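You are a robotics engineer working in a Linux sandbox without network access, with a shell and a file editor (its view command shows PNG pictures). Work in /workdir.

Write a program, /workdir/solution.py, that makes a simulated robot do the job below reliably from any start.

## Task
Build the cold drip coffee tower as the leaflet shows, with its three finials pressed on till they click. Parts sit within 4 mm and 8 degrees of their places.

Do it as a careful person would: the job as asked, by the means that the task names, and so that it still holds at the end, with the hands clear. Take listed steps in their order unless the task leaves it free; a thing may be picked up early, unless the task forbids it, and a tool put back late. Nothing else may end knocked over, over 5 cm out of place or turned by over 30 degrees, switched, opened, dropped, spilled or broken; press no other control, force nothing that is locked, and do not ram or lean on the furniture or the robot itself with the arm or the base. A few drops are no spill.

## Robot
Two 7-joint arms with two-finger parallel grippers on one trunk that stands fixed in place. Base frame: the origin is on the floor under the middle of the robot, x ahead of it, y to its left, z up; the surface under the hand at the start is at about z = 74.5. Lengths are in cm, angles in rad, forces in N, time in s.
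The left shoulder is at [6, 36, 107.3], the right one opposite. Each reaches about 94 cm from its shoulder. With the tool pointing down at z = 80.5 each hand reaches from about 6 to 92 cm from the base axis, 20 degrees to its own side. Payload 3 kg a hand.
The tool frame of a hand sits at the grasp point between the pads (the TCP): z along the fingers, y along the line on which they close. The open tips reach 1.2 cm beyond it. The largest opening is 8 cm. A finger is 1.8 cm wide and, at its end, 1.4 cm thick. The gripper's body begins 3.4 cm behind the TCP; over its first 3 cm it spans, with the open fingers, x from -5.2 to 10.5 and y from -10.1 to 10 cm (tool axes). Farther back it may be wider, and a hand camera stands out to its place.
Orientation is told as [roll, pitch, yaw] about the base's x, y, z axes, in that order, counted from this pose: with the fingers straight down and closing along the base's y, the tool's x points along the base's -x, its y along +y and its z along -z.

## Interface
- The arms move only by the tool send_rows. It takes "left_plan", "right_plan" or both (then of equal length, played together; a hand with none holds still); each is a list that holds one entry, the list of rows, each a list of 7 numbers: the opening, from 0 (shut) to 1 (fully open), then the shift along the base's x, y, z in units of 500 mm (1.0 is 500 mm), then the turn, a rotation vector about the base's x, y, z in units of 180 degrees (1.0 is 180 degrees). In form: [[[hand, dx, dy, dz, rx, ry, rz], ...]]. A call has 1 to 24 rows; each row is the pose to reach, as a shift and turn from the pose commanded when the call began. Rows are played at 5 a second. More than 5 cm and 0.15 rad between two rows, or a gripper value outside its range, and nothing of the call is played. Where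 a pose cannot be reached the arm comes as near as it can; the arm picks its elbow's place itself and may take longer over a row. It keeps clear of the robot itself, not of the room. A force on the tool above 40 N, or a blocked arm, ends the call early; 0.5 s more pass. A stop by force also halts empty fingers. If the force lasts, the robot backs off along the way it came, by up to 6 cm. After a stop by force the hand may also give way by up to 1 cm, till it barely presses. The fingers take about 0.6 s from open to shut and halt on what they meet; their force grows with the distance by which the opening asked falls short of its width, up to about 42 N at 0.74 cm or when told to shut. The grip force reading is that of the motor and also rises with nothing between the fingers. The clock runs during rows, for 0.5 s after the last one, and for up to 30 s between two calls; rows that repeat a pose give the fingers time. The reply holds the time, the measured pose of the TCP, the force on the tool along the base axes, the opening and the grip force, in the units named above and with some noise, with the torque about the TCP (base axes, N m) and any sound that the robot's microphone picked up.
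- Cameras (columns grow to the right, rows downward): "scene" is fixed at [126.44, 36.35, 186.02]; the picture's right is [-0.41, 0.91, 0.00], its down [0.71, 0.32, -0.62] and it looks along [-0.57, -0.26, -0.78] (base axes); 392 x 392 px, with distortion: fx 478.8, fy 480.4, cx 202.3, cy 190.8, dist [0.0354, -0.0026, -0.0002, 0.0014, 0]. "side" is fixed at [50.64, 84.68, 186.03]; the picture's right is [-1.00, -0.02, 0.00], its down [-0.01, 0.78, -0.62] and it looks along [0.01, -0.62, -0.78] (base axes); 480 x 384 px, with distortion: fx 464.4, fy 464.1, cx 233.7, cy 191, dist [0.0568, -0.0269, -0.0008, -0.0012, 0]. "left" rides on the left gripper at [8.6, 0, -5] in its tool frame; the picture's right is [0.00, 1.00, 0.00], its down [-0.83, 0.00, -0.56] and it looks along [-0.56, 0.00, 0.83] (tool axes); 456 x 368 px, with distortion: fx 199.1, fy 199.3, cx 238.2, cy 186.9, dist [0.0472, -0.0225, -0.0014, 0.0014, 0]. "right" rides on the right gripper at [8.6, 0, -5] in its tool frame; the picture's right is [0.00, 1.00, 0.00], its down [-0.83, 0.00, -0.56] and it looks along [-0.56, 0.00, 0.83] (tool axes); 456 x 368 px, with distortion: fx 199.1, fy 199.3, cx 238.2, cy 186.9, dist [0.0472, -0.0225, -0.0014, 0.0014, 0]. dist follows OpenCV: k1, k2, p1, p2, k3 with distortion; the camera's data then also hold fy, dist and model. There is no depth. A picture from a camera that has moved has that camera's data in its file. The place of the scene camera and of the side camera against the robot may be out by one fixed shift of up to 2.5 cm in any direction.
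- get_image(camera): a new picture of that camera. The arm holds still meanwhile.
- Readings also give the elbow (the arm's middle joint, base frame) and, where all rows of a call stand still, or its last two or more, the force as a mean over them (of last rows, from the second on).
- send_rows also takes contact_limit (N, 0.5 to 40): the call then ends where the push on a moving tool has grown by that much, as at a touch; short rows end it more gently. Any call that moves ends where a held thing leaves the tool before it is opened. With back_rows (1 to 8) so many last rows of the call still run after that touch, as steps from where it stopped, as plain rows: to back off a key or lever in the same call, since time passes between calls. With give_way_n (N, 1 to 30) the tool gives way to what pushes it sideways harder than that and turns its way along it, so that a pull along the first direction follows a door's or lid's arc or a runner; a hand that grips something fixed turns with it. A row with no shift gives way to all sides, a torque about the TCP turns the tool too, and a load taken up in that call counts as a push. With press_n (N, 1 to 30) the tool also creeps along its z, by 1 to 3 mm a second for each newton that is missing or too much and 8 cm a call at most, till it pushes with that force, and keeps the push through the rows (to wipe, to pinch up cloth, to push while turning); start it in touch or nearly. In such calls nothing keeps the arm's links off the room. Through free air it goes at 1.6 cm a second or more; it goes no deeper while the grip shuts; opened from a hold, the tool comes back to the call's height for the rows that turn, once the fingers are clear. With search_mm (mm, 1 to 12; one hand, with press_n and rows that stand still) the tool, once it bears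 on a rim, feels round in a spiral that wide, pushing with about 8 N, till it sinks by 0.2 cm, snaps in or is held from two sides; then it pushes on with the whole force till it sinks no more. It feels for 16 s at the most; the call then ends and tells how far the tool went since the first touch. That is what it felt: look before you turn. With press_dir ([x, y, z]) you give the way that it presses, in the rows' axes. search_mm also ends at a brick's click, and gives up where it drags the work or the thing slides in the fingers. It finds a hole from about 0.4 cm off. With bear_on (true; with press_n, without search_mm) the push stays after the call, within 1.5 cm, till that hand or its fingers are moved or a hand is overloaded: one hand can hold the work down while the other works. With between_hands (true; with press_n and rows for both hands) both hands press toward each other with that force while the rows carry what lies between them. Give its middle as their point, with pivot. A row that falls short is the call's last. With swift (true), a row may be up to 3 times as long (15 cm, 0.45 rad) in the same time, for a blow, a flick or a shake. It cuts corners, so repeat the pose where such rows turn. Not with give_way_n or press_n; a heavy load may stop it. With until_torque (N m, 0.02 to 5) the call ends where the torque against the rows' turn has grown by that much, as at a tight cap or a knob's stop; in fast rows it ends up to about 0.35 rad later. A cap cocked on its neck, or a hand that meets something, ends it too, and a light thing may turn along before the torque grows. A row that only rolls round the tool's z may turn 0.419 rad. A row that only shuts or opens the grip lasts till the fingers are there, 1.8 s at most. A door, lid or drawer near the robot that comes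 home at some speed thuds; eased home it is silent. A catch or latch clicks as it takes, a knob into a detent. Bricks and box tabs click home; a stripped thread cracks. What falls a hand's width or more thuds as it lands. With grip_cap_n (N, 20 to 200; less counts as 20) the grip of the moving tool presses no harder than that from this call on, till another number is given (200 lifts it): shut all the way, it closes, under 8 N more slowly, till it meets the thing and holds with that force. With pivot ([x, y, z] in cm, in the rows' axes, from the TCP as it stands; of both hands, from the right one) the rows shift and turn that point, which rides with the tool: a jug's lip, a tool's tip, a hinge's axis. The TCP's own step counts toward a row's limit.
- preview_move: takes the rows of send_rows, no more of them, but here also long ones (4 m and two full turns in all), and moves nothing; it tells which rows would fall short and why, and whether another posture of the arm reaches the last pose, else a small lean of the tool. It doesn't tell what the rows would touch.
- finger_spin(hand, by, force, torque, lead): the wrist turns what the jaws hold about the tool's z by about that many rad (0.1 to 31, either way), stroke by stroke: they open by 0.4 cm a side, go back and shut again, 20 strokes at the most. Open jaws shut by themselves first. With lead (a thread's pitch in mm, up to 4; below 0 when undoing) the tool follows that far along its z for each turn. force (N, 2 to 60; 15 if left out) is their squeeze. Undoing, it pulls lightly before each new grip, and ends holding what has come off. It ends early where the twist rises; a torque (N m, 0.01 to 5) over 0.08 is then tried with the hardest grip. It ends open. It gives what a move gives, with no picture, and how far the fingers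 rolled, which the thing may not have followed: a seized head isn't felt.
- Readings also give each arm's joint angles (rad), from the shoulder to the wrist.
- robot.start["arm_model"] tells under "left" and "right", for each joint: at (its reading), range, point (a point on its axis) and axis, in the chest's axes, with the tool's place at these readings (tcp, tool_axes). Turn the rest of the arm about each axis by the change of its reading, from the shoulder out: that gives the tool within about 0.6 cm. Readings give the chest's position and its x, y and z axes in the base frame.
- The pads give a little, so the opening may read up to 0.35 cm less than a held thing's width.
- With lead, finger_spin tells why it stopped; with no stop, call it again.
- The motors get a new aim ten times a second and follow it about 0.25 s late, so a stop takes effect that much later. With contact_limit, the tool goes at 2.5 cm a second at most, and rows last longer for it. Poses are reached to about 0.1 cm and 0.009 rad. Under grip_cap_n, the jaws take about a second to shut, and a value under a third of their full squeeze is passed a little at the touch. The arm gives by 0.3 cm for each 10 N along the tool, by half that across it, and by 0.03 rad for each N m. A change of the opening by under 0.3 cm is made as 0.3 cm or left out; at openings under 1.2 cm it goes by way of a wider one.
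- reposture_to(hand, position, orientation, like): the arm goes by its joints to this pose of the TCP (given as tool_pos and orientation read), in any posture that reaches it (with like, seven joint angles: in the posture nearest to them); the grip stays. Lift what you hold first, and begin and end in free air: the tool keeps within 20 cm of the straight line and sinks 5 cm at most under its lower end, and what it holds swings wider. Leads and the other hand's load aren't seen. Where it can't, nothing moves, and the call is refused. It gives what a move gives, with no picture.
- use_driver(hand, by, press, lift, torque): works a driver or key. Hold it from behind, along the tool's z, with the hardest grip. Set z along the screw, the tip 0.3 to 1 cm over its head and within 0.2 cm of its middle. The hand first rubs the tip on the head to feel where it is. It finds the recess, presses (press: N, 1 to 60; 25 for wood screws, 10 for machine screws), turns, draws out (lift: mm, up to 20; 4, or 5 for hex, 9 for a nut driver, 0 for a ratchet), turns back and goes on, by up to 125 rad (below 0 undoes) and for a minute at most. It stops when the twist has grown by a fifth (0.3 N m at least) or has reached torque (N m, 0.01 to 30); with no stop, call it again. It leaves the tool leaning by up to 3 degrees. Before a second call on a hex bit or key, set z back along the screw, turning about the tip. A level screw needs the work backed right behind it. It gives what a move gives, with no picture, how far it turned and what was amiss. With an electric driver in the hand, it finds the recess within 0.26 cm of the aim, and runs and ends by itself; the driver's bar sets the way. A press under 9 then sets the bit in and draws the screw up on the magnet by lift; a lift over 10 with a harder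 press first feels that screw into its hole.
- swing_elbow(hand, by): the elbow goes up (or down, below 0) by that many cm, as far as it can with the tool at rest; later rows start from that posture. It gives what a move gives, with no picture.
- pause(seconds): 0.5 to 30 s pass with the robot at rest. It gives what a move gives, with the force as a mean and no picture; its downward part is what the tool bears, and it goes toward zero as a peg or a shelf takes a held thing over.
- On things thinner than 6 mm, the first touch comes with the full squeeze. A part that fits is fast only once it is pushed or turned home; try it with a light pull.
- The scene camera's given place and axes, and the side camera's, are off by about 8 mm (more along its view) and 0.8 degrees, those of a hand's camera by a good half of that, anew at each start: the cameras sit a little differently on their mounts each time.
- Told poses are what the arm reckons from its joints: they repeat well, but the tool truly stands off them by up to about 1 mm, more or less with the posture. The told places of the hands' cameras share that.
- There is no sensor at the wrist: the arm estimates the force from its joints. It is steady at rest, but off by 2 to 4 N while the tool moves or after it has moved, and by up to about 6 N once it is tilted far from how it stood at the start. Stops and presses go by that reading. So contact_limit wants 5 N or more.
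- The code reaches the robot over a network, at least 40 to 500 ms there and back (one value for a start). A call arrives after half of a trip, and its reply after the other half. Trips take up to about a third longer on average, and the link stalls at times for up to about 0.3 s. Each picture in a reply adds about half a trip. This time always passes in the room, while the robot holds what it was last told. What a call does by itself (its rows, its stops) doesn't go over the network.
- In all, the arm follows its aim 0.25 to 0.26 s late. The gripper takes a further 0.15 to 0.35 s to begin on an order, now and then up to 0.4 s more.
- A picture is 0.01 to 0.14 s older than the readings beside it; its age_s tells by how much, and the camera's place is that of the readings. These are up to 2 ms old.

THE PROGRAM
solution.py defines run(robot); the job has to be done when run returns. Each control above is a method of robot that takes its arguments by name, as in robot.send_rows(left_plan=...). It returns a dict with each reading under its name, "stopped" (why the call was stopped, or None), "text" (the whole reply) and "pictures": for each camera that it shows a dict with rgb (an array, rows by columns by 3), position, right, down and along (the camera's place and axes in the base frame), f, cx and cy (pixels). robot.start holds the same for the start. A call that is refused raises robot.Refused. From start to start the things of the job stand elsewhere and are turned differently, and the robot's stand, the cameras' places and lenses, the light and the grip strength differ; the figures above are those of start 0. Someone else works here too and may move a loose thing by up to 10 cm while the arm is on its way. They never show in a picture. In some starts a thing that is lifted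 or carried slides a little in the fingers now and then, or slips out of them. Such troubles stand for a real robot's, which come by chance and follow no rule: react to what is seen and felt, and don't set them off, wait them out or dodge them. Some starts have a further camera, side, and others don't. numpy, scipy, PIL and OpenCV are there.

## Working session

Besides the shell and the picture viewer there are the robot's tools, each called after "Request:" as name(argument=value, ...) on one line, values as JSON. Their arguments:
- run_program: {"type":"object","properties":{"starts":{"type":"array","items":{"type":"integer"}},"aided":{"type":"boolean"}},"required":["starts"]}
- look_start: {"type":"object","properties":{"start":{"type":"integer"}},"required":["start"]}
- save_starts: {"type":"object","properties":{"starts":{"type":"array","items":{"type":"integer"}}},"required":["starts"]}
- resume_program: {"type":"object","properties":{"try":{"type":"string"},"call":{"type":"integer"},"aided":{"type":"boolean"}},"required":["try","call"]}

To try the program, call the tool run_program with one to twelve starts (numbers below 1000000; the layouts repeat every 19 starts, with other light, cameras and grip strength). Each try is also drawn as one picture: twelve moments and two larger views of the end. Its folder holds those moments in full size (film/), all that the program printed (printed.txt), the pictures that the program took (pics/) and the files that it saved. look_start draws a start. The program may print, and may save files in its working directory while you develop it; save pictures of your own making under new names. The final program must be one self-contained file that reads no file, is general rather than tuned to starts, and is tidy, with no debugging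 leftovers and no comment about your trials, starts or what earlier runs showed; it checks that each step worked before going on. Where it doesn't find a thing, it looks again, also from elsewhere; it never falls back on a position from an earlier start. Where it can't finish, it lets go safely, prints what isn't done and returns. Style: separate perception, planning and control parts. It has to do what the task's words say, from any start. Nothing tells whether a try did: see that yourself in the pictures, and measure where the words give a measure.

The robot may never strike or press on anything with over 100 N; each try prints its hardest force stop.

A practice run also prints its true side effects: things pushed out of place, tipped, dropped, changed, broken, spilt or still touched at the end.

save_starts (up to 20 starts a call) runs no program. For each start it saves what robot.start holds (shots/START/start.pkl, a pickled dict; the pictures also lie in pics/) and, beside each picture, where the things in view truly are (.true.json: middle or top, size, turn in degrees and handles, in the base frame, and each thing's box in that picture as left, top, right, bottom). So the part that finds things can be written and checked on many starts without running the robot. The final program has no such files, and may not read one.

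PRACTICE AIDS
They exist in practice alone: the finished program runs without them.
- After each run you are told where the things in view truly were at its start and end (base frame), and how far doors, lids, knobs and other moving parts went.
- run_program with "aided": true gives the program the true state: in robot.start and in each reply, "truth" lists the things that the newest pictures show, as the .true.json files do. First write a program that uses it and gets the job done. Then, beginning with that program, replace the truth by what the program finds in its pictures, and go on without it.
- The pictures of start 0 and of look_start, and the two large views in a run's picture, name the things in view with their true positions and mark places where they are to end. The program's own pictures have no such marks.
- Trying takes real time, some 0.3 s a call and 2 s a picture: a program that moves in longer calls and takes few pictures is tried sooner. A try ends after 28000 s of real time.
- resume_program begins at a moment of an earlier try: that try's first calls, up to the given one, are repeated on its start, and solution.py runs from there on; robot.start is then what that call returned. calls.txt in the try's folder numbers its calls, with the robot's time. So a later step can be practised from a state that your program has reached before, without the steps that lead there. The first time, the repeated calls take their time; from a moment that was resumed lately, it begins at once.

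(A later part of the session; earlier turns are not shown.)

View /workdir/runs/031_start109/film.png

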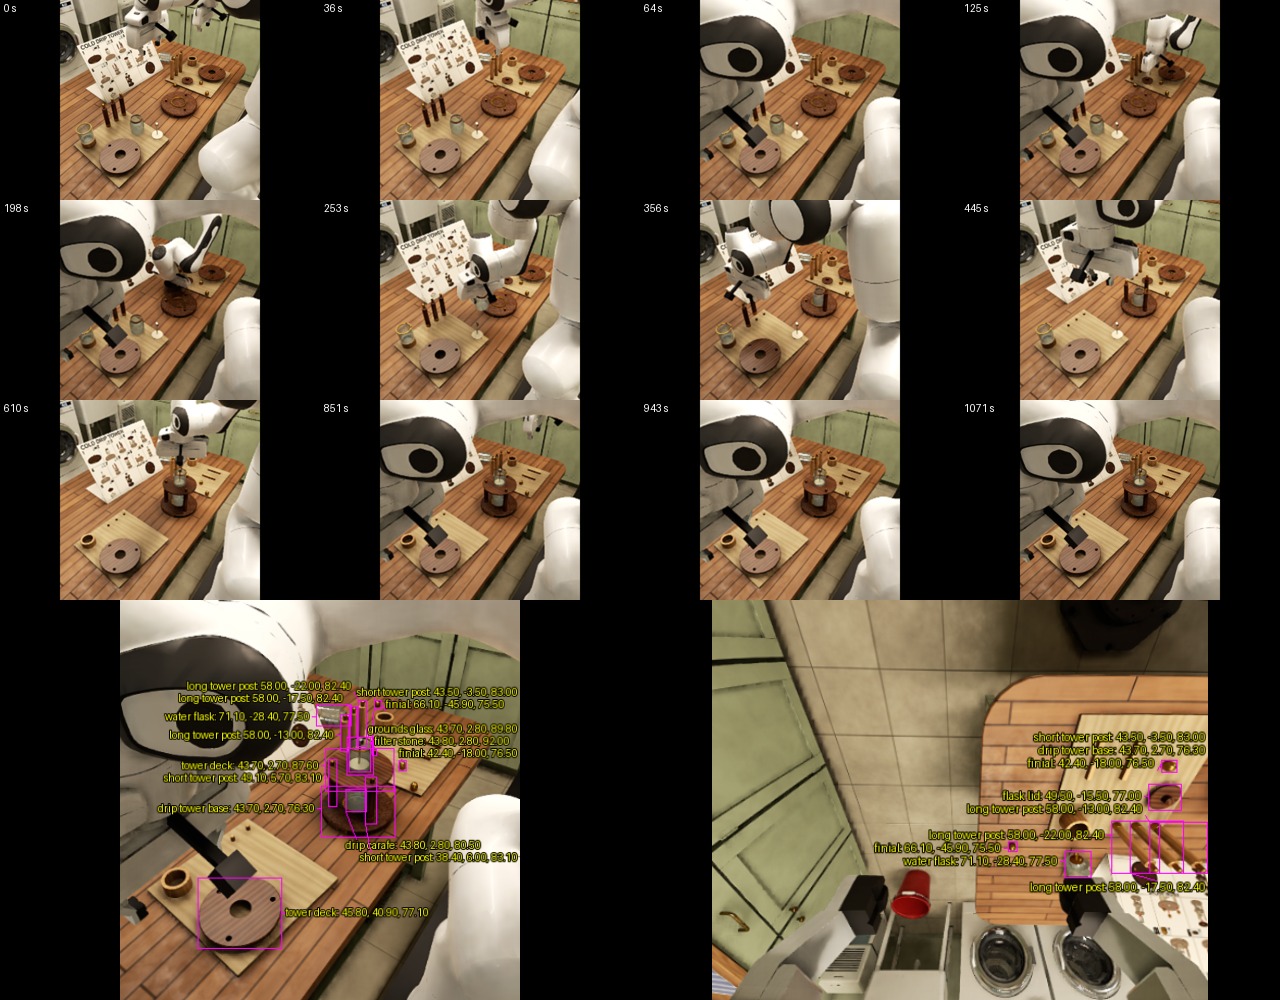

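```bash
cd /workdir && cat src/f_find.py
```

```text
# ---- Finding the table, the mats, the leaflet and the parts --------------------------

LEAST_SCORE, SURE_SCORE = 0.35, 0.55
SEARCH_ORDER = [(BASE, DECK), (SHORT_POST, LONG_POST, HOLDER), (CARAFE, GROUNDS_GLASS, FLASK), (STONE, LID), (FINIAL,)]
RANDOM = np.random.default_rng(0)
score_of = operator.attrgetter("score")


def evolve(score, population, spread, rounds=8, keep=16, children=16):
    """A random search for the parameters with the highest score."""
    for k in range(rounds + 1):
        values = score(population)
        order = np.argsort(-values)[:keep]
        best, value = population[order[0]], values[order[0]]
        offspring = np.repeat(population[order], children, 0)
        population = np.r_[population[order], offspring + RANDOM.normal(size=offspring.shape) * spread * 0.72 ** k]
    return best, float(value)


def flat_poses(parameters, height):
    """Poses on a level surface from x, y and yaw."""
    return make_pose(parameters[..., :3] * [1, 1, 0] + UP * height, turn(parameters[..., 2:3] * UP))


def find_table(evidence, height):
    """The corners of the table's outline."""
    grid = lattice(np.arange(10.0, 125), np.arange(-95.0, 96), [height])[:, :, 0]
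    colours = evidence.at(grid)
    wood = ndimage.binary_opening(colours[..., TABLE] + colours[..., MAT] + colours[..., BOARD] > 0.55, iterations=2)
    labels, _ = ndimage.label(ndimage.binary_dilation(wood, iterations=2))
    top = wood & (labels == 1 + np.argmax(np.bincount(labels.ravel())[1:]))
    return cv2.convexHull(grid[top][:, :2].astype(np.float32))[:, 0].astype(float)


def find_mats(evidence, bench):
    """The mats are pale rectangles on the table."""
    step, (low, high) = 0.3, (bench.outline.min(0), bench.outline.max(0))
    xs, ys = (np.arange(a, b, step) for a, b in zip(low, high))
    grid = lattice(xs, ys, [bench.height + MAT_HEIGHT])[:, :, 0]
    colours = evidence.at(grid)
    contrast = colours[..., MAT] - colours[..., TABLE]
    labels, _ = ndimage.label(ndimage.binary_opening((contrast > 0.2) & (bench.inset(grid) > 0), iterations=2))
    side = np.c_[np.ones(30), np.linspace(-0.95, 0.95, 30)]
    rim = np.r_[side, -side, side[:, ::-1], -side[:, ::-1]]

    def score(boxes):
        def band(grow):
            local = np.pad(rim * boxes[:, None, 3:] + grow * np.trunc(rim), ((0, 0), (0, 0), (0, 1)))
            return sample(contrast, (to_world(flat_poses(boxes, 0), local)[..., 1::-1] - low[::-1]) / step).mean(1)
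        return band(-0.25) + band(-1.0) - band(0.25) - band(1.0)

    mats = []
    for label in np.flatnonzero(np.bincount(labels.ravel())[1:] * step ** 2 > 120) + 1:
        centre, size, angle = cv2.minAreaRect(grid[labels == label][:, :2].astype(np.float32))
        start = np.array([[*centre, np.radians(angle), size[0] / 2, size[1] / 2]])
        box, _ = evolve(score, start, [0.6, 0.6, 0.04, 0.6, 0.6], rounds=12)
        section = [(-box[3], -1), (box[3], -1), (box[3], MAT_HEIGHT), (-box[3], MAT_HEIGHT)]
        mats.append(Prism(flat_poses(box, bench.height), section, box[4]))
    return mats


def find_bare(evidence, bench):
    """Places with some flat table or mat around them on which there is nothing but parts of the kit."""
    low, high = bench.outline.min(0), bench.outline.max(0)
    grid = lattice(np.arange(low[0], high[0]), np.arange(low[1], high[1]), [0.0])[:, :, 0]
    grid[..., 2] = bench.floor(grid)
    colours = evidence.at(grid)
    empty = ndimage.minimum_filter(ndimage.uniform_filter(colours[..., TABLE] + colours[..., MAT], 3), 5) > 0.55
    for part in bench.parts:
        empty |= part.distance(grid + UP) < 4
    flat = ndimage.maximum_filter(grid[..., 2], 7) == ndimage.minimum_filter(grid[..., 2], 7)
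    return grid[::2, ::2][(empty & flat & (bench.inset(grid) > 7))[::2, ::2]]


def find_leaflet(evidence, bench):
    """The leaflet is a white board that leans back from a front edge on the table."""
    board = np.r_[lattice(np.arange(3.0, 24, 4), np.arange(-18.0, 19, 6)).reshape(-1, 2),
                  lattice([0.8], np.arange(-20.0, 21, 2)).reshape(-1, 2),
                  lattice(np.arange(2.0, 20, 2), [-20.2, 20.2]).reshape(-1, 2)]
    board = np.c_[0.5 * board[:, 0], board[:, 1], 0.7 + 0.866 * board[:, 0]]
    beside = np.r_[lattice([-1.0], np.arange(-22.0, 23, 2), [0]).reshape(-1, 3),
                   lattice(np.arange(0.0, 8), [-22.0, 22.0], [0]).reshape(-1, 3)]

    def score(places):
        poses = flat_poses(places, bench.height)
        on, off = (evidence.at(to_world(poses, points)) for points in (board, beside))
        return (on[..., WHITE] - on[..., TABLE]).mean(1) + 0.6 * (off[..., TABLE] - off[..., WHITE]).mean(1)

    places = lattice(np.arange(45.0, 105, 3), np.arange(-48.0, 49, 6), np.arange(-0.8, 0.9, 0.2)).reshape(-1, 3)
    place, value = evolve(score, places, [1.5, 3, 0.08], keep=8, children=8)
    return [Prism(flat_poses(place, bench.height), LEAFLET_SECTION, LEAFLET_HALF_WIDTH + 0.5)] if value > 0.55 else []


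class ColourSpace:
    """The materials that the views show at each point of a block of space."""

    def __init__(self, evidence, bench, low, high, step):
        self.low, self.step = np.array(low, float), step
        self.grid = lattice(*[np.arange(a, b, step, dtype=np.float32) for a, b in zip(low, high)])
        self.values = np.stack([evidence.at(layer) for layer in np.moveaxis(self.grid, 2, 0)], 2)
        self.values[bench.inset(self.grid[:, :, 0]) < -1] = 0

    def erase(self, thing, margin):
        """Takes away what a known thing explains, and counts its inside against other parts."""
        first = np.maximum((thing.centre - thing.reach - margin - self.low) // self.step, 0).astype(int)
        block = tuple(slice(a, a + int(2 * (thing.reach + margin) / self.step) + 2) for a in first)
        distances = thing.distance(self.grid[block])
        self.values[block][distances < margin] = 0
        self.values[block][distances < -0.3, TABLE] = 3

    def at(self, points, materials):
        cells = np.clip(((points - self.low) / self.step + 0.5).astype(int), 0, np.array(self.values.shape[:3]) - 1)
        return self.values[cells[..., 0], cells[..., 1], cells[..., 2], materials]

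    def seeds(self, kind, count):
        """The places that look most like the middle of a part of this kind."""
        width = np.clip(kind.radius * 0.4, 0.4, 3.0) / self.step
        likeness = self.values[..., kind.colour] - 0.5 * (self.values[..., TABLE] + self.values[..., MAT])
        blur = (width, width, min(width, 0.3 * kind.height / self.step))
        likeness = ndimage.gaussian_filter(likeness, blur, mode="nearest")
        best, layer = likeness.max(2), likeness.argmax(2)
        window = int(2 * max(kind.radius, 1.5) / self.step) | 1
        peaks = np.argwhere((best == ndimage.maximum_filter(best, window)) & (best > 0.08))
        peaks = peaks[np.argsort(-best[tuple(peaks.T)])[:count]]
        return [self.grid[i, j, layer[i, j]].astype(float) for i, j in peaks]


def pose_from(kind, centre, axis):
    axes = swing(UP, unit(axis))
    return make_pose(centre - axes @ kind.middle, axes)


def guesses(kind, seed, space, bench):
    """Poses near a seed in which the part stands, lies or leans and fills the space of its colours."""
    chosen = RANDOM.permutation(np.flatnonzero(kind.colours < SHADE))[:110]
    core = kind.skin[chosen] - min(0.3, kind.height / 4) * kind.normals[chosen]
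    shell = (kind.skin + 1.3 * kind.normals)[RANDOM.permutation(len(kind.skin))[:90]]

    def poses(rows):
        axis = unit(rows[..., 3:])
        lift = np.maximum(bench.floor(rows[..., :3]), bench.perch(seed)) + kind.rest_height(axis) + rows[..., 2]
        return pose_from(kind, rows[..., :3] * [1, 1, 0] + lift[..., None] * UP, axis)

    def score(rows):
        placed = poses(rows)
        within, around = to_world(placed, core), to_world(placed, shell)
        value = space.at(within, kind.colours[chosen]) - 0.3 * (space.at(within, TABLE) + space.at(within, MAT))
        above = around[..., 2] > bench.height + 0.3
        beside = (space.at(around, kind.colour) * above).sum(1) / (above.sum(1) + 1)
        return value.mean(1) - 0.6 * beside - 0.02 * np.abs(rows[:, 2]) - (rows[:, 2] < -1.1) - (rows[:, 2] > 3)

    found = []
    for lean, wobble in ((0, 0), (0.6, 0.12), (np.pi / 2, 0.12))[:1 if kind in (BASE, HOLDER) else 3]:
        count = 500 if lean else 150
        axes = np.sin(lean) * heading(RANDOM.uniform(0, 2 * np.pi, count)) + np.cos(lean) * UP
        places = seed[:2] + RANDOM.normal(size=(count, 2)) * 0.3 * kind.radius
        places += axes[:, :2] * RANDOM.uniform(-0.35, 0.35, (count, 1)) * kind.height
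        population = np.c_[places, RANDOM.uniform(0, 1.2, count), axes]
        row, value = evolve(score, population, [0.5, 0.5, 0.4, wobble, wobble, wobble], rounds=6, keep=10, children=12)
        found.append((value, poses(row)))
    top = max(value for value, _ in found)
    return [pose for value, pose in found if value > max(0.1, top - 0.15)]


@functools.lru_cache(maxsize=None)
def outlines_of(kind):
    """A part's contour round its middle, from 13 directions between its two ends: points and tangents."""
    rows = []
    for angle in np.linspace(0.05, np.pi - 0.05, 13):
        eye = kind.middle + 25 * (np.sin(angle) * EX + np.cos(angle) * UP)
        points, tangents = contour(kind, eye, 0.4)
        shown = np.flatnonzero(~hidden(points, eye, [Part(kind, np.eye(4))]))
        chosen = shown[np.linspace(0, len(shown) - 1, 48).astype(int)]
        rows.append((points[chosen] - kind.middle, tangents[chosen]))
    return np.array(rows, np.float32)


class Outlines:
    """The edges in some views that the known things don't account for. They show a fallen
    part whose colours the light has changed."""

    def __init__(self, views, bench, things):
        self.bench, self.fields = bench, {}
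        rims = [np.c_[bench.outline, np.full(len(bench.outline), bench.height)]]
        rims += [mat.corners()[[4, 5, 7, 6]] - drop * UP for mat in bench.mats for drop in (0, MAT_HEIGHT)]
        rims = np.concatenate([np.linspace(rim, np.roll(rim, -1, 0), 250).reshape(-1, 3) for rim in rims])
        boards = [thing for thing in things if isinstance(thing, Part) and thing.kind.keyed]
        for view in views:
            plain = edge_image(view).copy()
            plain[..., 0] = cv2.morphologyEx(plain[..., 0], cv2.MORPH_CLOSE, np.ones((4, 4)))  # no joints of planks
            across, down = (cv2.Sobel(cv2.GaussianBlur(plain, (0, 0), 0.7), -1, *way) / 8 for way in ((1, 0), (0, 1)))
            strength = (across ** 2 + down ** 2).sum(2, keepdims=True)
            slants = np.dstack([(down ** 2 - across ** 2).sum(2), -2 * (across * down).sum(2)]) / (strength + 0.15)
            known = np.zeros(plain.shape[:2], np.uint8)
            lines = np.concatenate([rims] + [visible_contour([board], np.eye(4), view, [])[0] for board in boards])
            pixels = view.project(lines)
            known[tuple(pixels[view.shows(pixels)].round().astype(int).T[::-1])] = 1
            slants[cv2.dilate(known, np.ones((7, 7))) > 0] *= 0.3
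            for thing in [*things, *bench.stands, *load_of(view)]:
                for points, _ in thing.patches(False) if thing not in boards else []:
                    slants[Evidence.silhouette(view, points)] = 0
            self.fields[view] = cv2.GaussianBlur(slants, (0, 0), 1.5)

    def match(self, kind, centres, axes):
        """How well the contours of a part at these places and with these axes run along edges."""
        centres, axes = centres.astype(np.float32), axes.astype(np.float32)
        totals, counts = np.zeros((2, len(centres)))
        for view, slants in self.fields.items():
            distances = np.linalg.norm(view.eye - centres, axis=1)
            near = np.flatnonzero(view.shows(view.project(centres)) & (distances < 50))
            centre, axis = centres[near], axes[near]
            towards = ((view.eye - centre) / distances[near, None]).astype(np.float32)
            side = unit(np.cross(axis, towards)).astype(np.float32)
            frames = np.stack([np.cross(side, axis), side, axis], 1)
            outlines = outlines_of(kind)[np.round(angle_between(axis, towards) * 12 / np.pi).astype(int)]
            pixels = view.project(centre[:, None] + outlines[:, 0] @ frames)
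            slopes = view.project(centre[:, None] + frames) - view.project(centre)[:, None]
            u, v = np.moveaxis(outlines[:, 1] @ slopes, -1, 0)
            level, slanted = np.moveaxis(sample(slants, pixels), -1, 0)
            along = (level * (u * u - v * v) + slanted * 2 * u * v) / (u * u + v * v + 1e-3)
            weights = view.shows(pixels) * np.minimum(30 / distances[near, None], 1) ** 2
            totals[near] += (along * weights).sum(1)
            counts[near] += weights.sum(1)
        return totals / (counts + 40)

    def guesses(self, kind, low, high, count):
        """The poses between two corners of the table in which a resting part matches best."""
        def placed(rows):
            axes = unit(rows[..., 3:])
            lifts = self.bench.floor(rows[..., :3]) + kind.rest_height(axes) + rows[..., 2]
            return rows[..., :3] * [1, 1, 0] + lifts[..., None] * UP, axes

        def score(rows):
            return self.match(kind, *placed(rows)) - 0.03 * np.abs(rows[:, 2])

        places = lattice(np.arange(low[0], high[0], 0.6), np.arange(low[1], high[1], 0.6), [0.0]).reshape(-1, 3)
        places = places[self.bench.inset(places) > 0]
        tilts = np.radians(np.unique(np.array(kind.rests)[:, 1]))
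        axes = np.concatenate([tilted(tilt, 25 if tilt else 1) for tilt in tilts])
        rows = np.concatenate(np.broadcast_arrays(places, axes[:, None]), -1)
        values, fits, poses = np.array([score(layer) for layer in rows]), [], []
        for _ in range(4 * count * bool(len(places))):
            axis, place = np.unravel_index(np.argmax(values), values.shape)
            apart = np.linalg.norm(places - places[place], axis=1)
            fits.append(evolve(score, rows[axis, apart < 1], [0.5, 0.5, 0.4, 0.08, 0.08, 0.08], 7, 8, 12))
            values[np.ix_(axes @ axes[axis] > 0.3, apart < 2.5)] = -1
        for row, _ in sorted(fits, key=lambda fit: -fit[1]):
            pose = pose_from(kind, *placed(row))
            if all(np.linalg.norm((pose - other)[:3, 3]) > 1.2 or pose[:3, 2] @ other[:3, 2] < 0.9 for other in poses):
                poses.append(pose)
        return poses[:count]


def best_views(centre, views, count):
    """The nearest views that show a place."""
    shown = [view for view in views if view.shows(view.project(centre[None]))[0]]
    return sorted(shown, key=lambda view: np.linalg.norm(view.eye - centre))[:count]


def colour_match(part, views, evidence, things):
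    """How far the part shows in its own colours, and its main colour ends at its outline."""
    kind, hits, spills = part.kind, np.zeros((SHADE, 2)), [np.zeros(5)]
    chosen = np.flatnonzero(kind.colours < SHADE)[::max(1, len(kind.skin) // 250)]
    colours = kind.colours[chosen]
    points, normals = to_world(part.pose, kind.skin[chosen]), kind.normals[chosen] @ part.pose[:3, :3].T
    for view in views:
        image, pixels = evidence.images[view], view.project(points)
        shows = view.shows(pixels) & ((unit(view.eye - points) * normals).sum(1) > 0.3)
        shows[shows] = ~hidden(points[shows], view.eye, [part, *things, *load_of(view)])
        values = sample(image, pixels[shows]) / 255
        values[:, BOARD] += 0.7 * values[:, DARK]  # boards in shadow
        matches = values[np.arange(len(values)), colours[shows]] + 0.3 * (1 - values[:, SHADE])
        np.add.at(hits, colours[shows], np.c_[matches, np.ones(len(values))])
        shell = to_world(part.pose, kind.skin + 0.5 * kind.normals)
        hull = cv2.convexHull(view.project(shell).astype(np.float32))[:, 0]
        rim = np.concatenate([np.linspace(a, b, 1 + int(np.linalg.norm(a - b)), False)
                              for a, b in zip(hull, np.roll(hull, -1, 0))])
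        rim += 1.5 * unit(rim - rim.mean(0))
        spills.append(sample(image, rim[view.shows(rim)])[:, kind.colour] / 255)
    weights = np.sqrt(hits[:, 1])
    match = (hits[:, 0] / (hits[:, 1] + 1e-6)) @ weights / (weights.sum() + 1e-6)
    return float(match * (1 - np.concatenate(spills).mean()) ** 2)


def with_best_spin(kind, pose, evidence):
    """Turns the base or a deck about its axis to where its three pins or holes show."""
    spins = pose @ spun(np.arange(0, 2 * np.pi / 3, 0.02))
    colours = evidence.at(to_world(spins, PIN_PLACES + UP * (kind.height - (0.6 if kind is BASE else 0))))
    return spins[np.argmin(ndimage.uniform_filter1d(colours[..., BOARD].sum(1), 5, mode="wrap"))]


def variants(kind, pose):
    """A guess, and the same turned end for end."""
    return [pose] + [pose_from(kind, Part(kind, pose).centre, -pose[:3, 2])] * (not kind.keyed)


def rests(part, bench, things):
    """1 where the part bears on something; less where it hovers over that, or reaches into it."""
    drops = np.arange(0, 2.1, 0.1)
    points = (part.skin(200) - np.multiply.outer(drops, UP)[:, None]).astype(np.float32)
    near = [thing for thing in bench.mats + bench.stands + things
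            if np.linalg.norm(thing.centre - part.centre) < thing.reach + part.reach + 2]
    gaps = np.array([part.centre[2] - part.kind.rest_height(part.axis) - bench.height - drops]
                    + [thing.distance(points).min(1) for thing in near])
    bears = (gaps < np.minimum(gaps[:, :1], 0) - 0.1).any(0)
    misfit = max(drops[np.argmax(np.r_[bears[:-1], True])] - 0.15, -gaps[:, 0].min())
    return 0.7 + 0.3 * float(np.exp(-(misfit / {FINIAL: 0.5, DECK: 2.0}.get(part.kind, 0.9)) ** 4))


def examine(kind, pose, evidence, bench, things):
    """Fits a guess to the views and scores it by edges, colours and how it rests."""
    views = best_views(Part(kind, pose).centre, evidence.views, 5)
    if len(views) < 2:
        return Part(kind, pose)
    if kind.keyed:
        pose = with_best_spin(kind, pose, evidence)
    lean = 0.01 if kind in (BASE, HOLDER) else 0.15

    def fitted(start, blurs):
        motion, edges = fit_parts([Part(kind, start)], views, things, spring(0.6, [lean, lean, 0.15]), blurs)
        part = Part(kind, motion @ start)
        plausible = rests(part, bench, things) * (0.9 if part.axis[2] < -0.5 else 1)
        return replace(part, score=float(np.sqrt(edges * colour_match(part, views, evidence, things))) * plausible)

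    part = fitted(pose, COARSE_TO_FINE)
    slides = (-0.5, 0.5) if 0.25 < part.score < SURE_SCORE else ()  # one ring is easily taken for the next
    return max([part] + [fitted(shifted(part.pose, slide * part.axis), FINE) for slide in slides], key=score_of)


class Gleam:
    """The brass that some views show round a place. Being a mirror, brass is sure to show its
    colour only where it reflects the light from above."""

    def __init__(self, centre, views, evidence):
        self.views, self.maps, self.totals = views, [], []
        self.points, self.normals, colours, self.areas = FINIAL.solids[0].surface(0.27)
        self.bore = colours == DARK
        for view in views:
            window = Evidence.silhouette(view, centre + 2.3 * unit(FINIAL.skin - FINIAL.middle))
            colours = evidence.images[view].astype(np.float32) / 255
            brass = (colours[..., BRASS] + colours[..., WHITE]) * window
            self.maps.append(np.dstack([brass, colours[..., [TABLE, MAT, BOARD]].sum(2)]))
            depth = (centre - view.eye) @ view.pose[:3, 2]
            self.totals.append(brass.sum() * depth ** 3 / np.linalg.norm(centre - view.eye) / view.focal.prod())

    def overlap(self, poses):
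        """How well a finial in each of these poses accounts for it, from 0 to 1."""
        points = to_world(poses, self.points).astype(np.float32)
        normals = (self.normals @ np.swapaxes(poses[:, :3, :3], 1, 2)).astype(np.float32)
        shares = []
        for view, image, total in zip(self.views, self.maps, self.totals):
            towards = unit(view.eye - points.mean((0, 1))).astype(np.float32)
            facing = np.maximum(normals @ towards, 0)
            lit = np.clip(3 * (2 * facing * normals[..., 2] - towards[2]) + 0.5, 0, 1)
            brass, floor = np.moveaxis(sample(image, view.project(points)), -1, 0)
            right = (facing * np.where(self.bore, 0.3, 1) * brass) @ self.areas
            wrong = (facing * np.where(self.bore, floor, lit * (1 - brass) + (1 - lit) * floor)) @ self.areas
            shares.append(right / (np.maximum(total, right) + wrong + 0.1))
        return np.mean(shares, 0)


def finial_near(seed, evidence, bench, things):
    """The finial that best accounts for the brass near a place, however it is turned."""
    views = best_views(seed, evidence.views, 7)
    around = seed + 0.7 * np.r_[np.eye(3), -np.eye(2, 3)]
    views = [view for view in views if hidden(around, view.eye, things + load_of(view)).sum() < 2][:5]
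    if len(views) < 2:
        return Part(FINIAL, make_pose(seed))
    gleam, found = Gleam(seed, views, evidence), []
    for tilt, wobble, bonus in ((0, 0, -0.02), (np.pi / 2, 0.25, 0), (2.5, 0.25, -0.02)):
        axes = np.sin(tilt) * heading(RANDOM.uniform(0, 2 * np.pi, 400)) + np.cos(tilt) * UP
        rows = np.c_[seed + RANDOM.normal(size=(400, 3)) * [0.4, 0.4, 0.6], axes]
        row, _ = evolve(lambda rows: gleam.overlap(pose_from(FINIAL, rows[:, :3], rows[:, 3:])), rows,
                        [0.25] * 3 + [wobble] * 3, rounds=7, keep=10, children=10)
        pose = pose_from(FINIAL, row[:3], row[3:])
        stiffness = spring(0.15, 0.4 * wobble + 0.002)
        motion, edges = fit_parts([Part(FINIAL, pose)], views, things, stiffness, COARSE_TO_FINE[1:])
        part = Part(FINIAL, motion @ pose)
        part.score = float(np.sqrt(edges * gleam.overlap(part.pose[None])[0])) * rests(part, bench, things) + bonus
        found.append(part)
    return max(found, key=score_of)


def clash(part, thing):
    """Whether the two cannot both be there."""
    def overlap(a, b):
        return (b.distance(to_world(a.pose, a.kind.skin)) < -0.25).mean() > 0.12

    if np.linalg.norm(part.centre - thing.centre) > part.reach + thing.reach:
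        return False
    if not isinstance(thing, Part):
        return overlap(part, thing)
    twin = thing.kind is part.kind and np.linalg.norm(part.centre - thing.centre) < 1.2
    return twin or overlap(part, thing) or overlap(thing, part)


def best_set(candidates, wanted):
    """The candidates that fit together and have the highest score in all."""
    sets = [[]]
    for part in sorted(candidates, key=lambda part: -part.score):
        clashes = {other for other in set(itertools.chain(*sets)) if clash(part, other)}
        sets += [chosen + [part] for chosen in sets if not clashes.intersection(chosen)
                 and sum(other.kind is part.kind for other in chosen) < wanted[part.kind]]
        sets = sorted(sets, key=lambda chosen: -sum(other.score - LEAST_SCORE for other in chosen))[:200]
    return sets[0]


def find_parts(wanted, views, bench, known, low, high, height=15, keen=False):
    """Looks between two corners of the table for parts, given as kinds with counts, beside the known things."""
    found, space = [], None
    for group in SEARCH_ORDER:
        kinds, things, candidates = [kind for kind in group if wanted.get(kind)], known + found, []
        if not kinds:
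            continue
        evidence = Evidence(views, bench, things, keen)
        if space is None or (found and found[-1].kind in (BASE, DECK)):
            space = ColourSpace(evidence, bench, [*low, bench.height + 0.4], [*high, bench.height + height], 0.6)
        for thing in things:
            space.erase(thing, 0.4 if isinstance(thing, Part) else 1.5)
        for kind in kinds:
            for seed in space.seeds(kind, wanted[kind] + 3):
                poses = guesses(kind, seed, space, bench)
                if kind is FINIAL:
                    candidates += [finial_near(Part(kind, pose).centre, evidence, bench, things) for pose in poses[:1]]
                else:
                    candidates += [examine(kind, other, evidence, bench, things)
                                   for pose in poses for other in variants(kind, pose)]
            unsure = not any(part.kind is kind and part.score > SURE_SCORE for part in candidates)
            if bench.parts and unsure and not kind.keyed and kind is not FINIAL:
                poses = Outlines(views, bench, things).guesses(kind, low, high, 6)
                candidates += [examine(kind, pose, evidence, bench, things) for pose in poses]
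        found += best_set([part for part in candidates if part.score > LEAST_SCORE
                           and not any(clash(part, other) for other in things)], wanted)
    return found


def stands_under(part, bench):
    """The peg of a post that stands on a mat, or the battens under a deck there."""
    floor = bench.floor(part.centre)
    foot = np.r_[part.centre[:2], floor]
    if floor == bench.height or part.axis[2] < 0.98:
        return []
    if part.kind is DECK:
        axes = max((part.pose @ spun(np.arange(3) * 2 * np.pi / 3))[:, :3, :3], key=lambda axes: abs(axes[0, 0]))
        return [Prism(make_pose(foot + axes @ place, axes), BATTEN_SECTION, 0.6) for place in BATTEN_PLACES]
    return [Part(PEG, make_pose(foot))] if part.kind in (SHORT_POST, LONG_POST) else []


def survey_bench(views, height):
    """All that the views show on a table of this height."""
    bench = Bench(height)
    evidence = Evidence(views, bench)
    bench.outline = find_table(evidence, height)
    bench.mats, bench.fixtures = find_mats(evidence, bench), find_leaflet(evidence, bench)
    low, high = bench.outline.min(0), bench.outline.max(0)
    found = find_parts({**CONTENTS, HOLDER: 2}, views, bench, bench.things(), low, high)
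    bench.parts = [part for part in found if part.kind is not HOLDER]
    bench.fixtures += [part for part in found if part.kind is HOLDER]
    bench.bare = find_bare(evidence, bench)
    bench.stands = [stand for part in bench.parts for stand in stands_under(part, bench)]
    return bench
```

```bash
cd /workdir && cat src/d_fit.py rp.py
```

```text
# ---- Fitting a part to the edges in pictures -----------------------------------------

COARSE_TO_FINE, FINE = (3.0, 2.0, 1.2, 0.8, 0.6), (1.2, 0.8, 0.6)  # how far off an edge may be, in pixels
SIGHT_STEPS = np.r_[0.15, 0.3, 0.5, 0.75, np.arange(1.0, 8, 0.5), np.arange(8.0, 30, 0.8)].astype(np.float32)


def hidden(points, eye, things):
    """Which of the points lie behind one of the things, seen from the eye."""
    lengths = np.linalg.norm(eye - points, axis=1)
    towards = (eye - points) / lengths[:, None]
    covered = np.zeros(len(points), bool)
    for thing in things:
        along = np.clip(((thing.centre - points) * towards).sum(1), 0, lengths)
        near = ~covered & (np.linalg.norm(points + along[:, None] * towards - thing.centre, axis=1) < thing.reach)
        if near.any():
            first, last = along[near].min() - thing.reach, along[near].max() + thing.reach
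            steps = np.minimum(SIGHT_STEPS[(SIGHT_STEPS > first) & (SIGHT_STEPS < last)], lengths[near, None] - 2)
            probes = (points[near, None] + steps[..., None] * towards[near, None]).astype(np.float32)
            covered[near] = (thing.distance(probes) < -0.06).any(1)
    return covered


def load_of(view):
    """The part that the hand held when the picture was taken, as a list."""
    return [Part(view.load.kind, view.tool @ view.load.pose)] if view.load else []


def circle(radius, centre, spacing):
    """Points on a level circle, with their tangents and their outward directions."""
    count = int(np.clip(2 * np.pi * radius / spacing, 10, 64))
    out = heading(np.arange(count) * 2 * np.pi / count)
    return centre + radius * out, np.cross(UP, out), out


def contour(kind, eye, spacing):
    """Where the part has edges when seen from the eye, in its own frame: points and tangents."""
    points, tangents = [], []
    for solid in kind.solids:
        rel = eye - solid.offset
        off_axis, bearing = max(np.hypot(*rel[:2]), 1e-6), np.arctan2(rel[1], rel[0])
        for k, (radius, height) in enumerate(solid.corners):
            normal, before = solid.normals[k], solid.normals[k - 1]
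            bend = before[0] * normal[1] - before[1] * normal[0]
            if radius > 0 and (bend > 0.1 or solid.colours[k] != solid.colours[k - 1]):
                at, along, out = circle(radius, solid.offset + height * UP, spacing)
                facing = [((n[0] * out + n[1] * UP) * (eye - at)).sum(1) > 0 for n in (normal, before)]
                crisp = bend > 0.65 or solid.colours[k] != solid.colours[k - 1]
                shows = facing[0] | facing[1] if crisp else facing[0] ^ facing[1]
                points.append(at[shows])
                tangents.append(along[shows])
            length = np.linalg.norm(solid.sides[k])
            if solid.real[k] and normal[0] > 0.3 and length > 0.3:
                count = max(1, round(length / spacing))
                radii, heights = (solid.corners[k] + np.outer(np.arange(count) + 0.5, solid.sides[k]) / count).T
                cosine = (radii - normal[1] * (rel[2] - heights) / normal[0]) / off_axis
                exists = np.abs(cosine) < 0.95
                for sign in (-1, 1):
                    out = heading(bearing + sign * np.arccos(cosine[exists]))
                    points.append(solid.offset + radii[exists, None] * out + heights[exists, None] * UP)
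                    tangents.append((solid.sides[k, 0] * out + solid.sides[k, 1] * UP) / length)
    for radius, height, x, y in kind.rings:
        at, along, _ = circle(radius, np.array([x, y, height]), spacing / 2)
        points.append(at)
        tangents.append(along)
    return np.concatenate(points), np.concatenate(tangents)


def visible_contour(parts, carrier, view, things):
    """The stretches of the parts' contours that this view shows: points and tangents in the carrier's frame."""
    points, tangents, placed = [], [], [Part(part.kind, carrier @ part.pose) for part in parts]
    for part, there in zip(parts, placed):
        spacing = max(0.2, 4.5 * np.linalg.norm(view.eye - there.centre) / view.focal[0])
        at, along = contour(part.kind, to_local(there.pose, view.eye), spacing)
        points.append(to_world(part.pose, at))
        tangents.append(along @ part.pose[:3, :3].T)
    points, tangents = np.concatenate(points), np.concatenate(tangents)
    world = to_world(carrier, points)
    shows = view.shows(view.project(world))
    shows[shows] = ~hidden(world[shows], view.eye, placed + things)
    return points[shows], tangents[shows]


def edge_image(view):
    """The picture in channels in which a step's size tells how plain an edge is."""
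    if view.edges is None:
        red, green, blue = np.moveaxis(np.sqrt(view.rgb.astype(np.float32) + 8), -1, 0)
        view.edges = np.dstack([(red + green + blue) / 3, 1.5 * (red - green), green - blue])
    return view.edges


def find_edges(view, points, tangents, span):
    """Searches across the contour. Gives its normals in the picture and the three best edges for each point."""
    pixels = view.project(points)
    along = unit(view.project(points + 0.01 * tangents) - pixels)
    across = along[:, ::-1] * [1, -1]
    offsets = np.arange(-span - 1.25, span + 1.3, 0.5)
    lines = pixels[:, None] + offsets[:, None] * across[:, None]
    strips = lines[:, :, None] + np.array([[-1.0], [0], [1]]) * along[:, None, None]
    values = sample(edge_image(view), strips, cv2.INTER_CUBIC).mean(2)
    step = np.linalg.norm(values[:, 3:] - values[:, :-3], axis=-1)
    before, middle, after = step[:, :-2], step[:, 1:-1], step[:, 2:]
    peaks = np.where((middle > before) & (middle >= after), middle, 0)
    where = offsets[1:-4] + 0.75 + 0.25 * (before - after) / np.minimum(before - 2 * middle + after, -1e-6)
    best = np.argsort(-peaks, axis=1)[:, :3]
    strength = np.take_along_axis(peaks, best, 1) ** 2
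    return across, np.take_along_axis(where, best, 1) * (strength > 0), strength / (strength + 0.6 ** 2)


def pixel_slopes(view, points, across):
    """How far a point's image moves along the normal for each cm that it moves along x, y, z."""
    moved = view.project(points[:, None] + 0.01 * np.eye(3)) - view.project(points)[:, None]
    return (moved * across[:, None]).sum(-1) / 0.01


def fit_parts(parts, views, things, stiffness, blurs=COARSE_TO_FINE, carriers=None):
    """Moves parts as one rigid body till their contours lie on the edges in the views.

    The stiffness ties them to where they are: 6 x 6, for a shift of the first one's middle and
    a turn about that. With carriers, one pose for each view, their poses are relative to these.
    Gives the motion and the share of the contours that lies on edges.
    """
    screens = [things + ([] if carriers else load_of(view)) for view in views]
    carriers, pivot, motion = carriers or [np.eye(4)] * len(views), parts[0].centre, np.eye(4)
    for stage, blur in enumerate(blurs):
        if stage in (0, 2):
            contours = [visible_contour(parts, c @ motion, view, s) for view, c, s in zip(views, carriers, screens)]
        centre, found = to_world(motion, pivot[None])[0], []
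        for view, carrier, (points, tangents) in zip(views, carriers, contours):
            if len(points):
                placed = carrier @ motion
                world = to_world(placed, points)
                across, offsets, strengths = find_edges(view, world, tangents @ placed[:3, :3].T, np.ceil(2.5 * blur))
                slopes = pixel_slopes(view, world, across) @ carrier[:3, :3]
                found.append((np.c_[slopes, np.cross(to_world(motion, points) - centre, slopes)], offsets, strengths))
        if not found:
            return np.eye(4), 0.0
        rows, offsets, strengths = map(np.concatenate, zip(*found))
        drift, change = np.r_[centre - pivot, rotvec(motion[:3, :3])], np.zeros(6)
        for _ in range(4):
            likeness = strengths * np.exp(-0.5 * ((offsets - (rows @ change)[:, None]) / blur) ** 2)
            weights = likeness / (likeness.sum(1, keepdims=True) + 0.15) / max(blur, 0.8) ** 2
            change = np.linalg.solve((rows.T * weights.sum(1)) @ rows + stiffness,
                                     rows.T @ (weights * offsets).sum(1) - stiffness @ drift)
        axes = turn(change[3:]) @ motion[:3, :3]
        motion = make_pose(centre + change[:3] - axes @ pivot, axes)
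    return motion, float(likeness.max(1).mean())


def spring(shifts, turns, lever=(0, 0, 0)):
    """A stiffness from how far a pose may be off along and about the three axes, at a lever from the middle."""
    carry = np.eye(6)
    carry[:3, 3:] = np.cross(lever, np.eye(3))
    return carry.T @ np.diag(1 / np.r_[np.broadcast_to(shifts, 3), np.broadcast_to(turns, 3)] ** 2) @ carry


from dev import *
import glob,functools
class Run:
    def __init__(s,d):
        s.d='runs/'+d; s.L=pickle.load(open(s.d+'/log.pkl','rb')); s.V=[l for l in s.L if l['ev']=='view']; s.E=[l for l in s.L if l['ev'] not in('view','play')]
        s.F=sorted([f for f in glob.glob(s.d+'/pics/*.png') if not os.path.basename(f).startswith('000')],key=lambda f:int(os.path.basename(f).split('_')[0]))
        assert len(s.F)>=len(s.V),(len(s.F),len(s.V))
    def view(s,n):
        l=s.V[n]; v=m.View(dict(l['pic'],rgb=np.ascontiguousarray(cv2.imread(s.F[n])[...,::-1])),l['mount'],l['gap'],part(l['load'])); v.n=n; v.truth=l['truth']; v.side=l['side']; return v
    def views(s,e): return [s.view(n) for n in e['views']]
    def bench(s,e):
        B=m.Bench(e['height'],e['outline']); B.mats=[m.Prism(*x) for x in e['mats']]; B.parts=[part(p) for p in e['parts']]
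        B.fixtures=[part(x) if isinstance(x[0],str) else m.Prism(*x) for x in e['fix']]; B.bare=s.E[0]['bare']; return B
    def tower(s,e,B):
        T=m.Tower(B.parts[e['seats'][0]])
        for seat,i in zip(T.seats,e['seats']): seat.part=None if i is None else B.parts[i]
        return T
    def events(s,ev,kind=None):
        return [e for e in s.E if e['ev']==ev and (kind is None or (e['load'] if ev=='load' else e['parts'][e['part']])[0]==kind)]
def part(p): return p and m.Part(getattr(m,p[0]),p[1].copy(),p[2])
```

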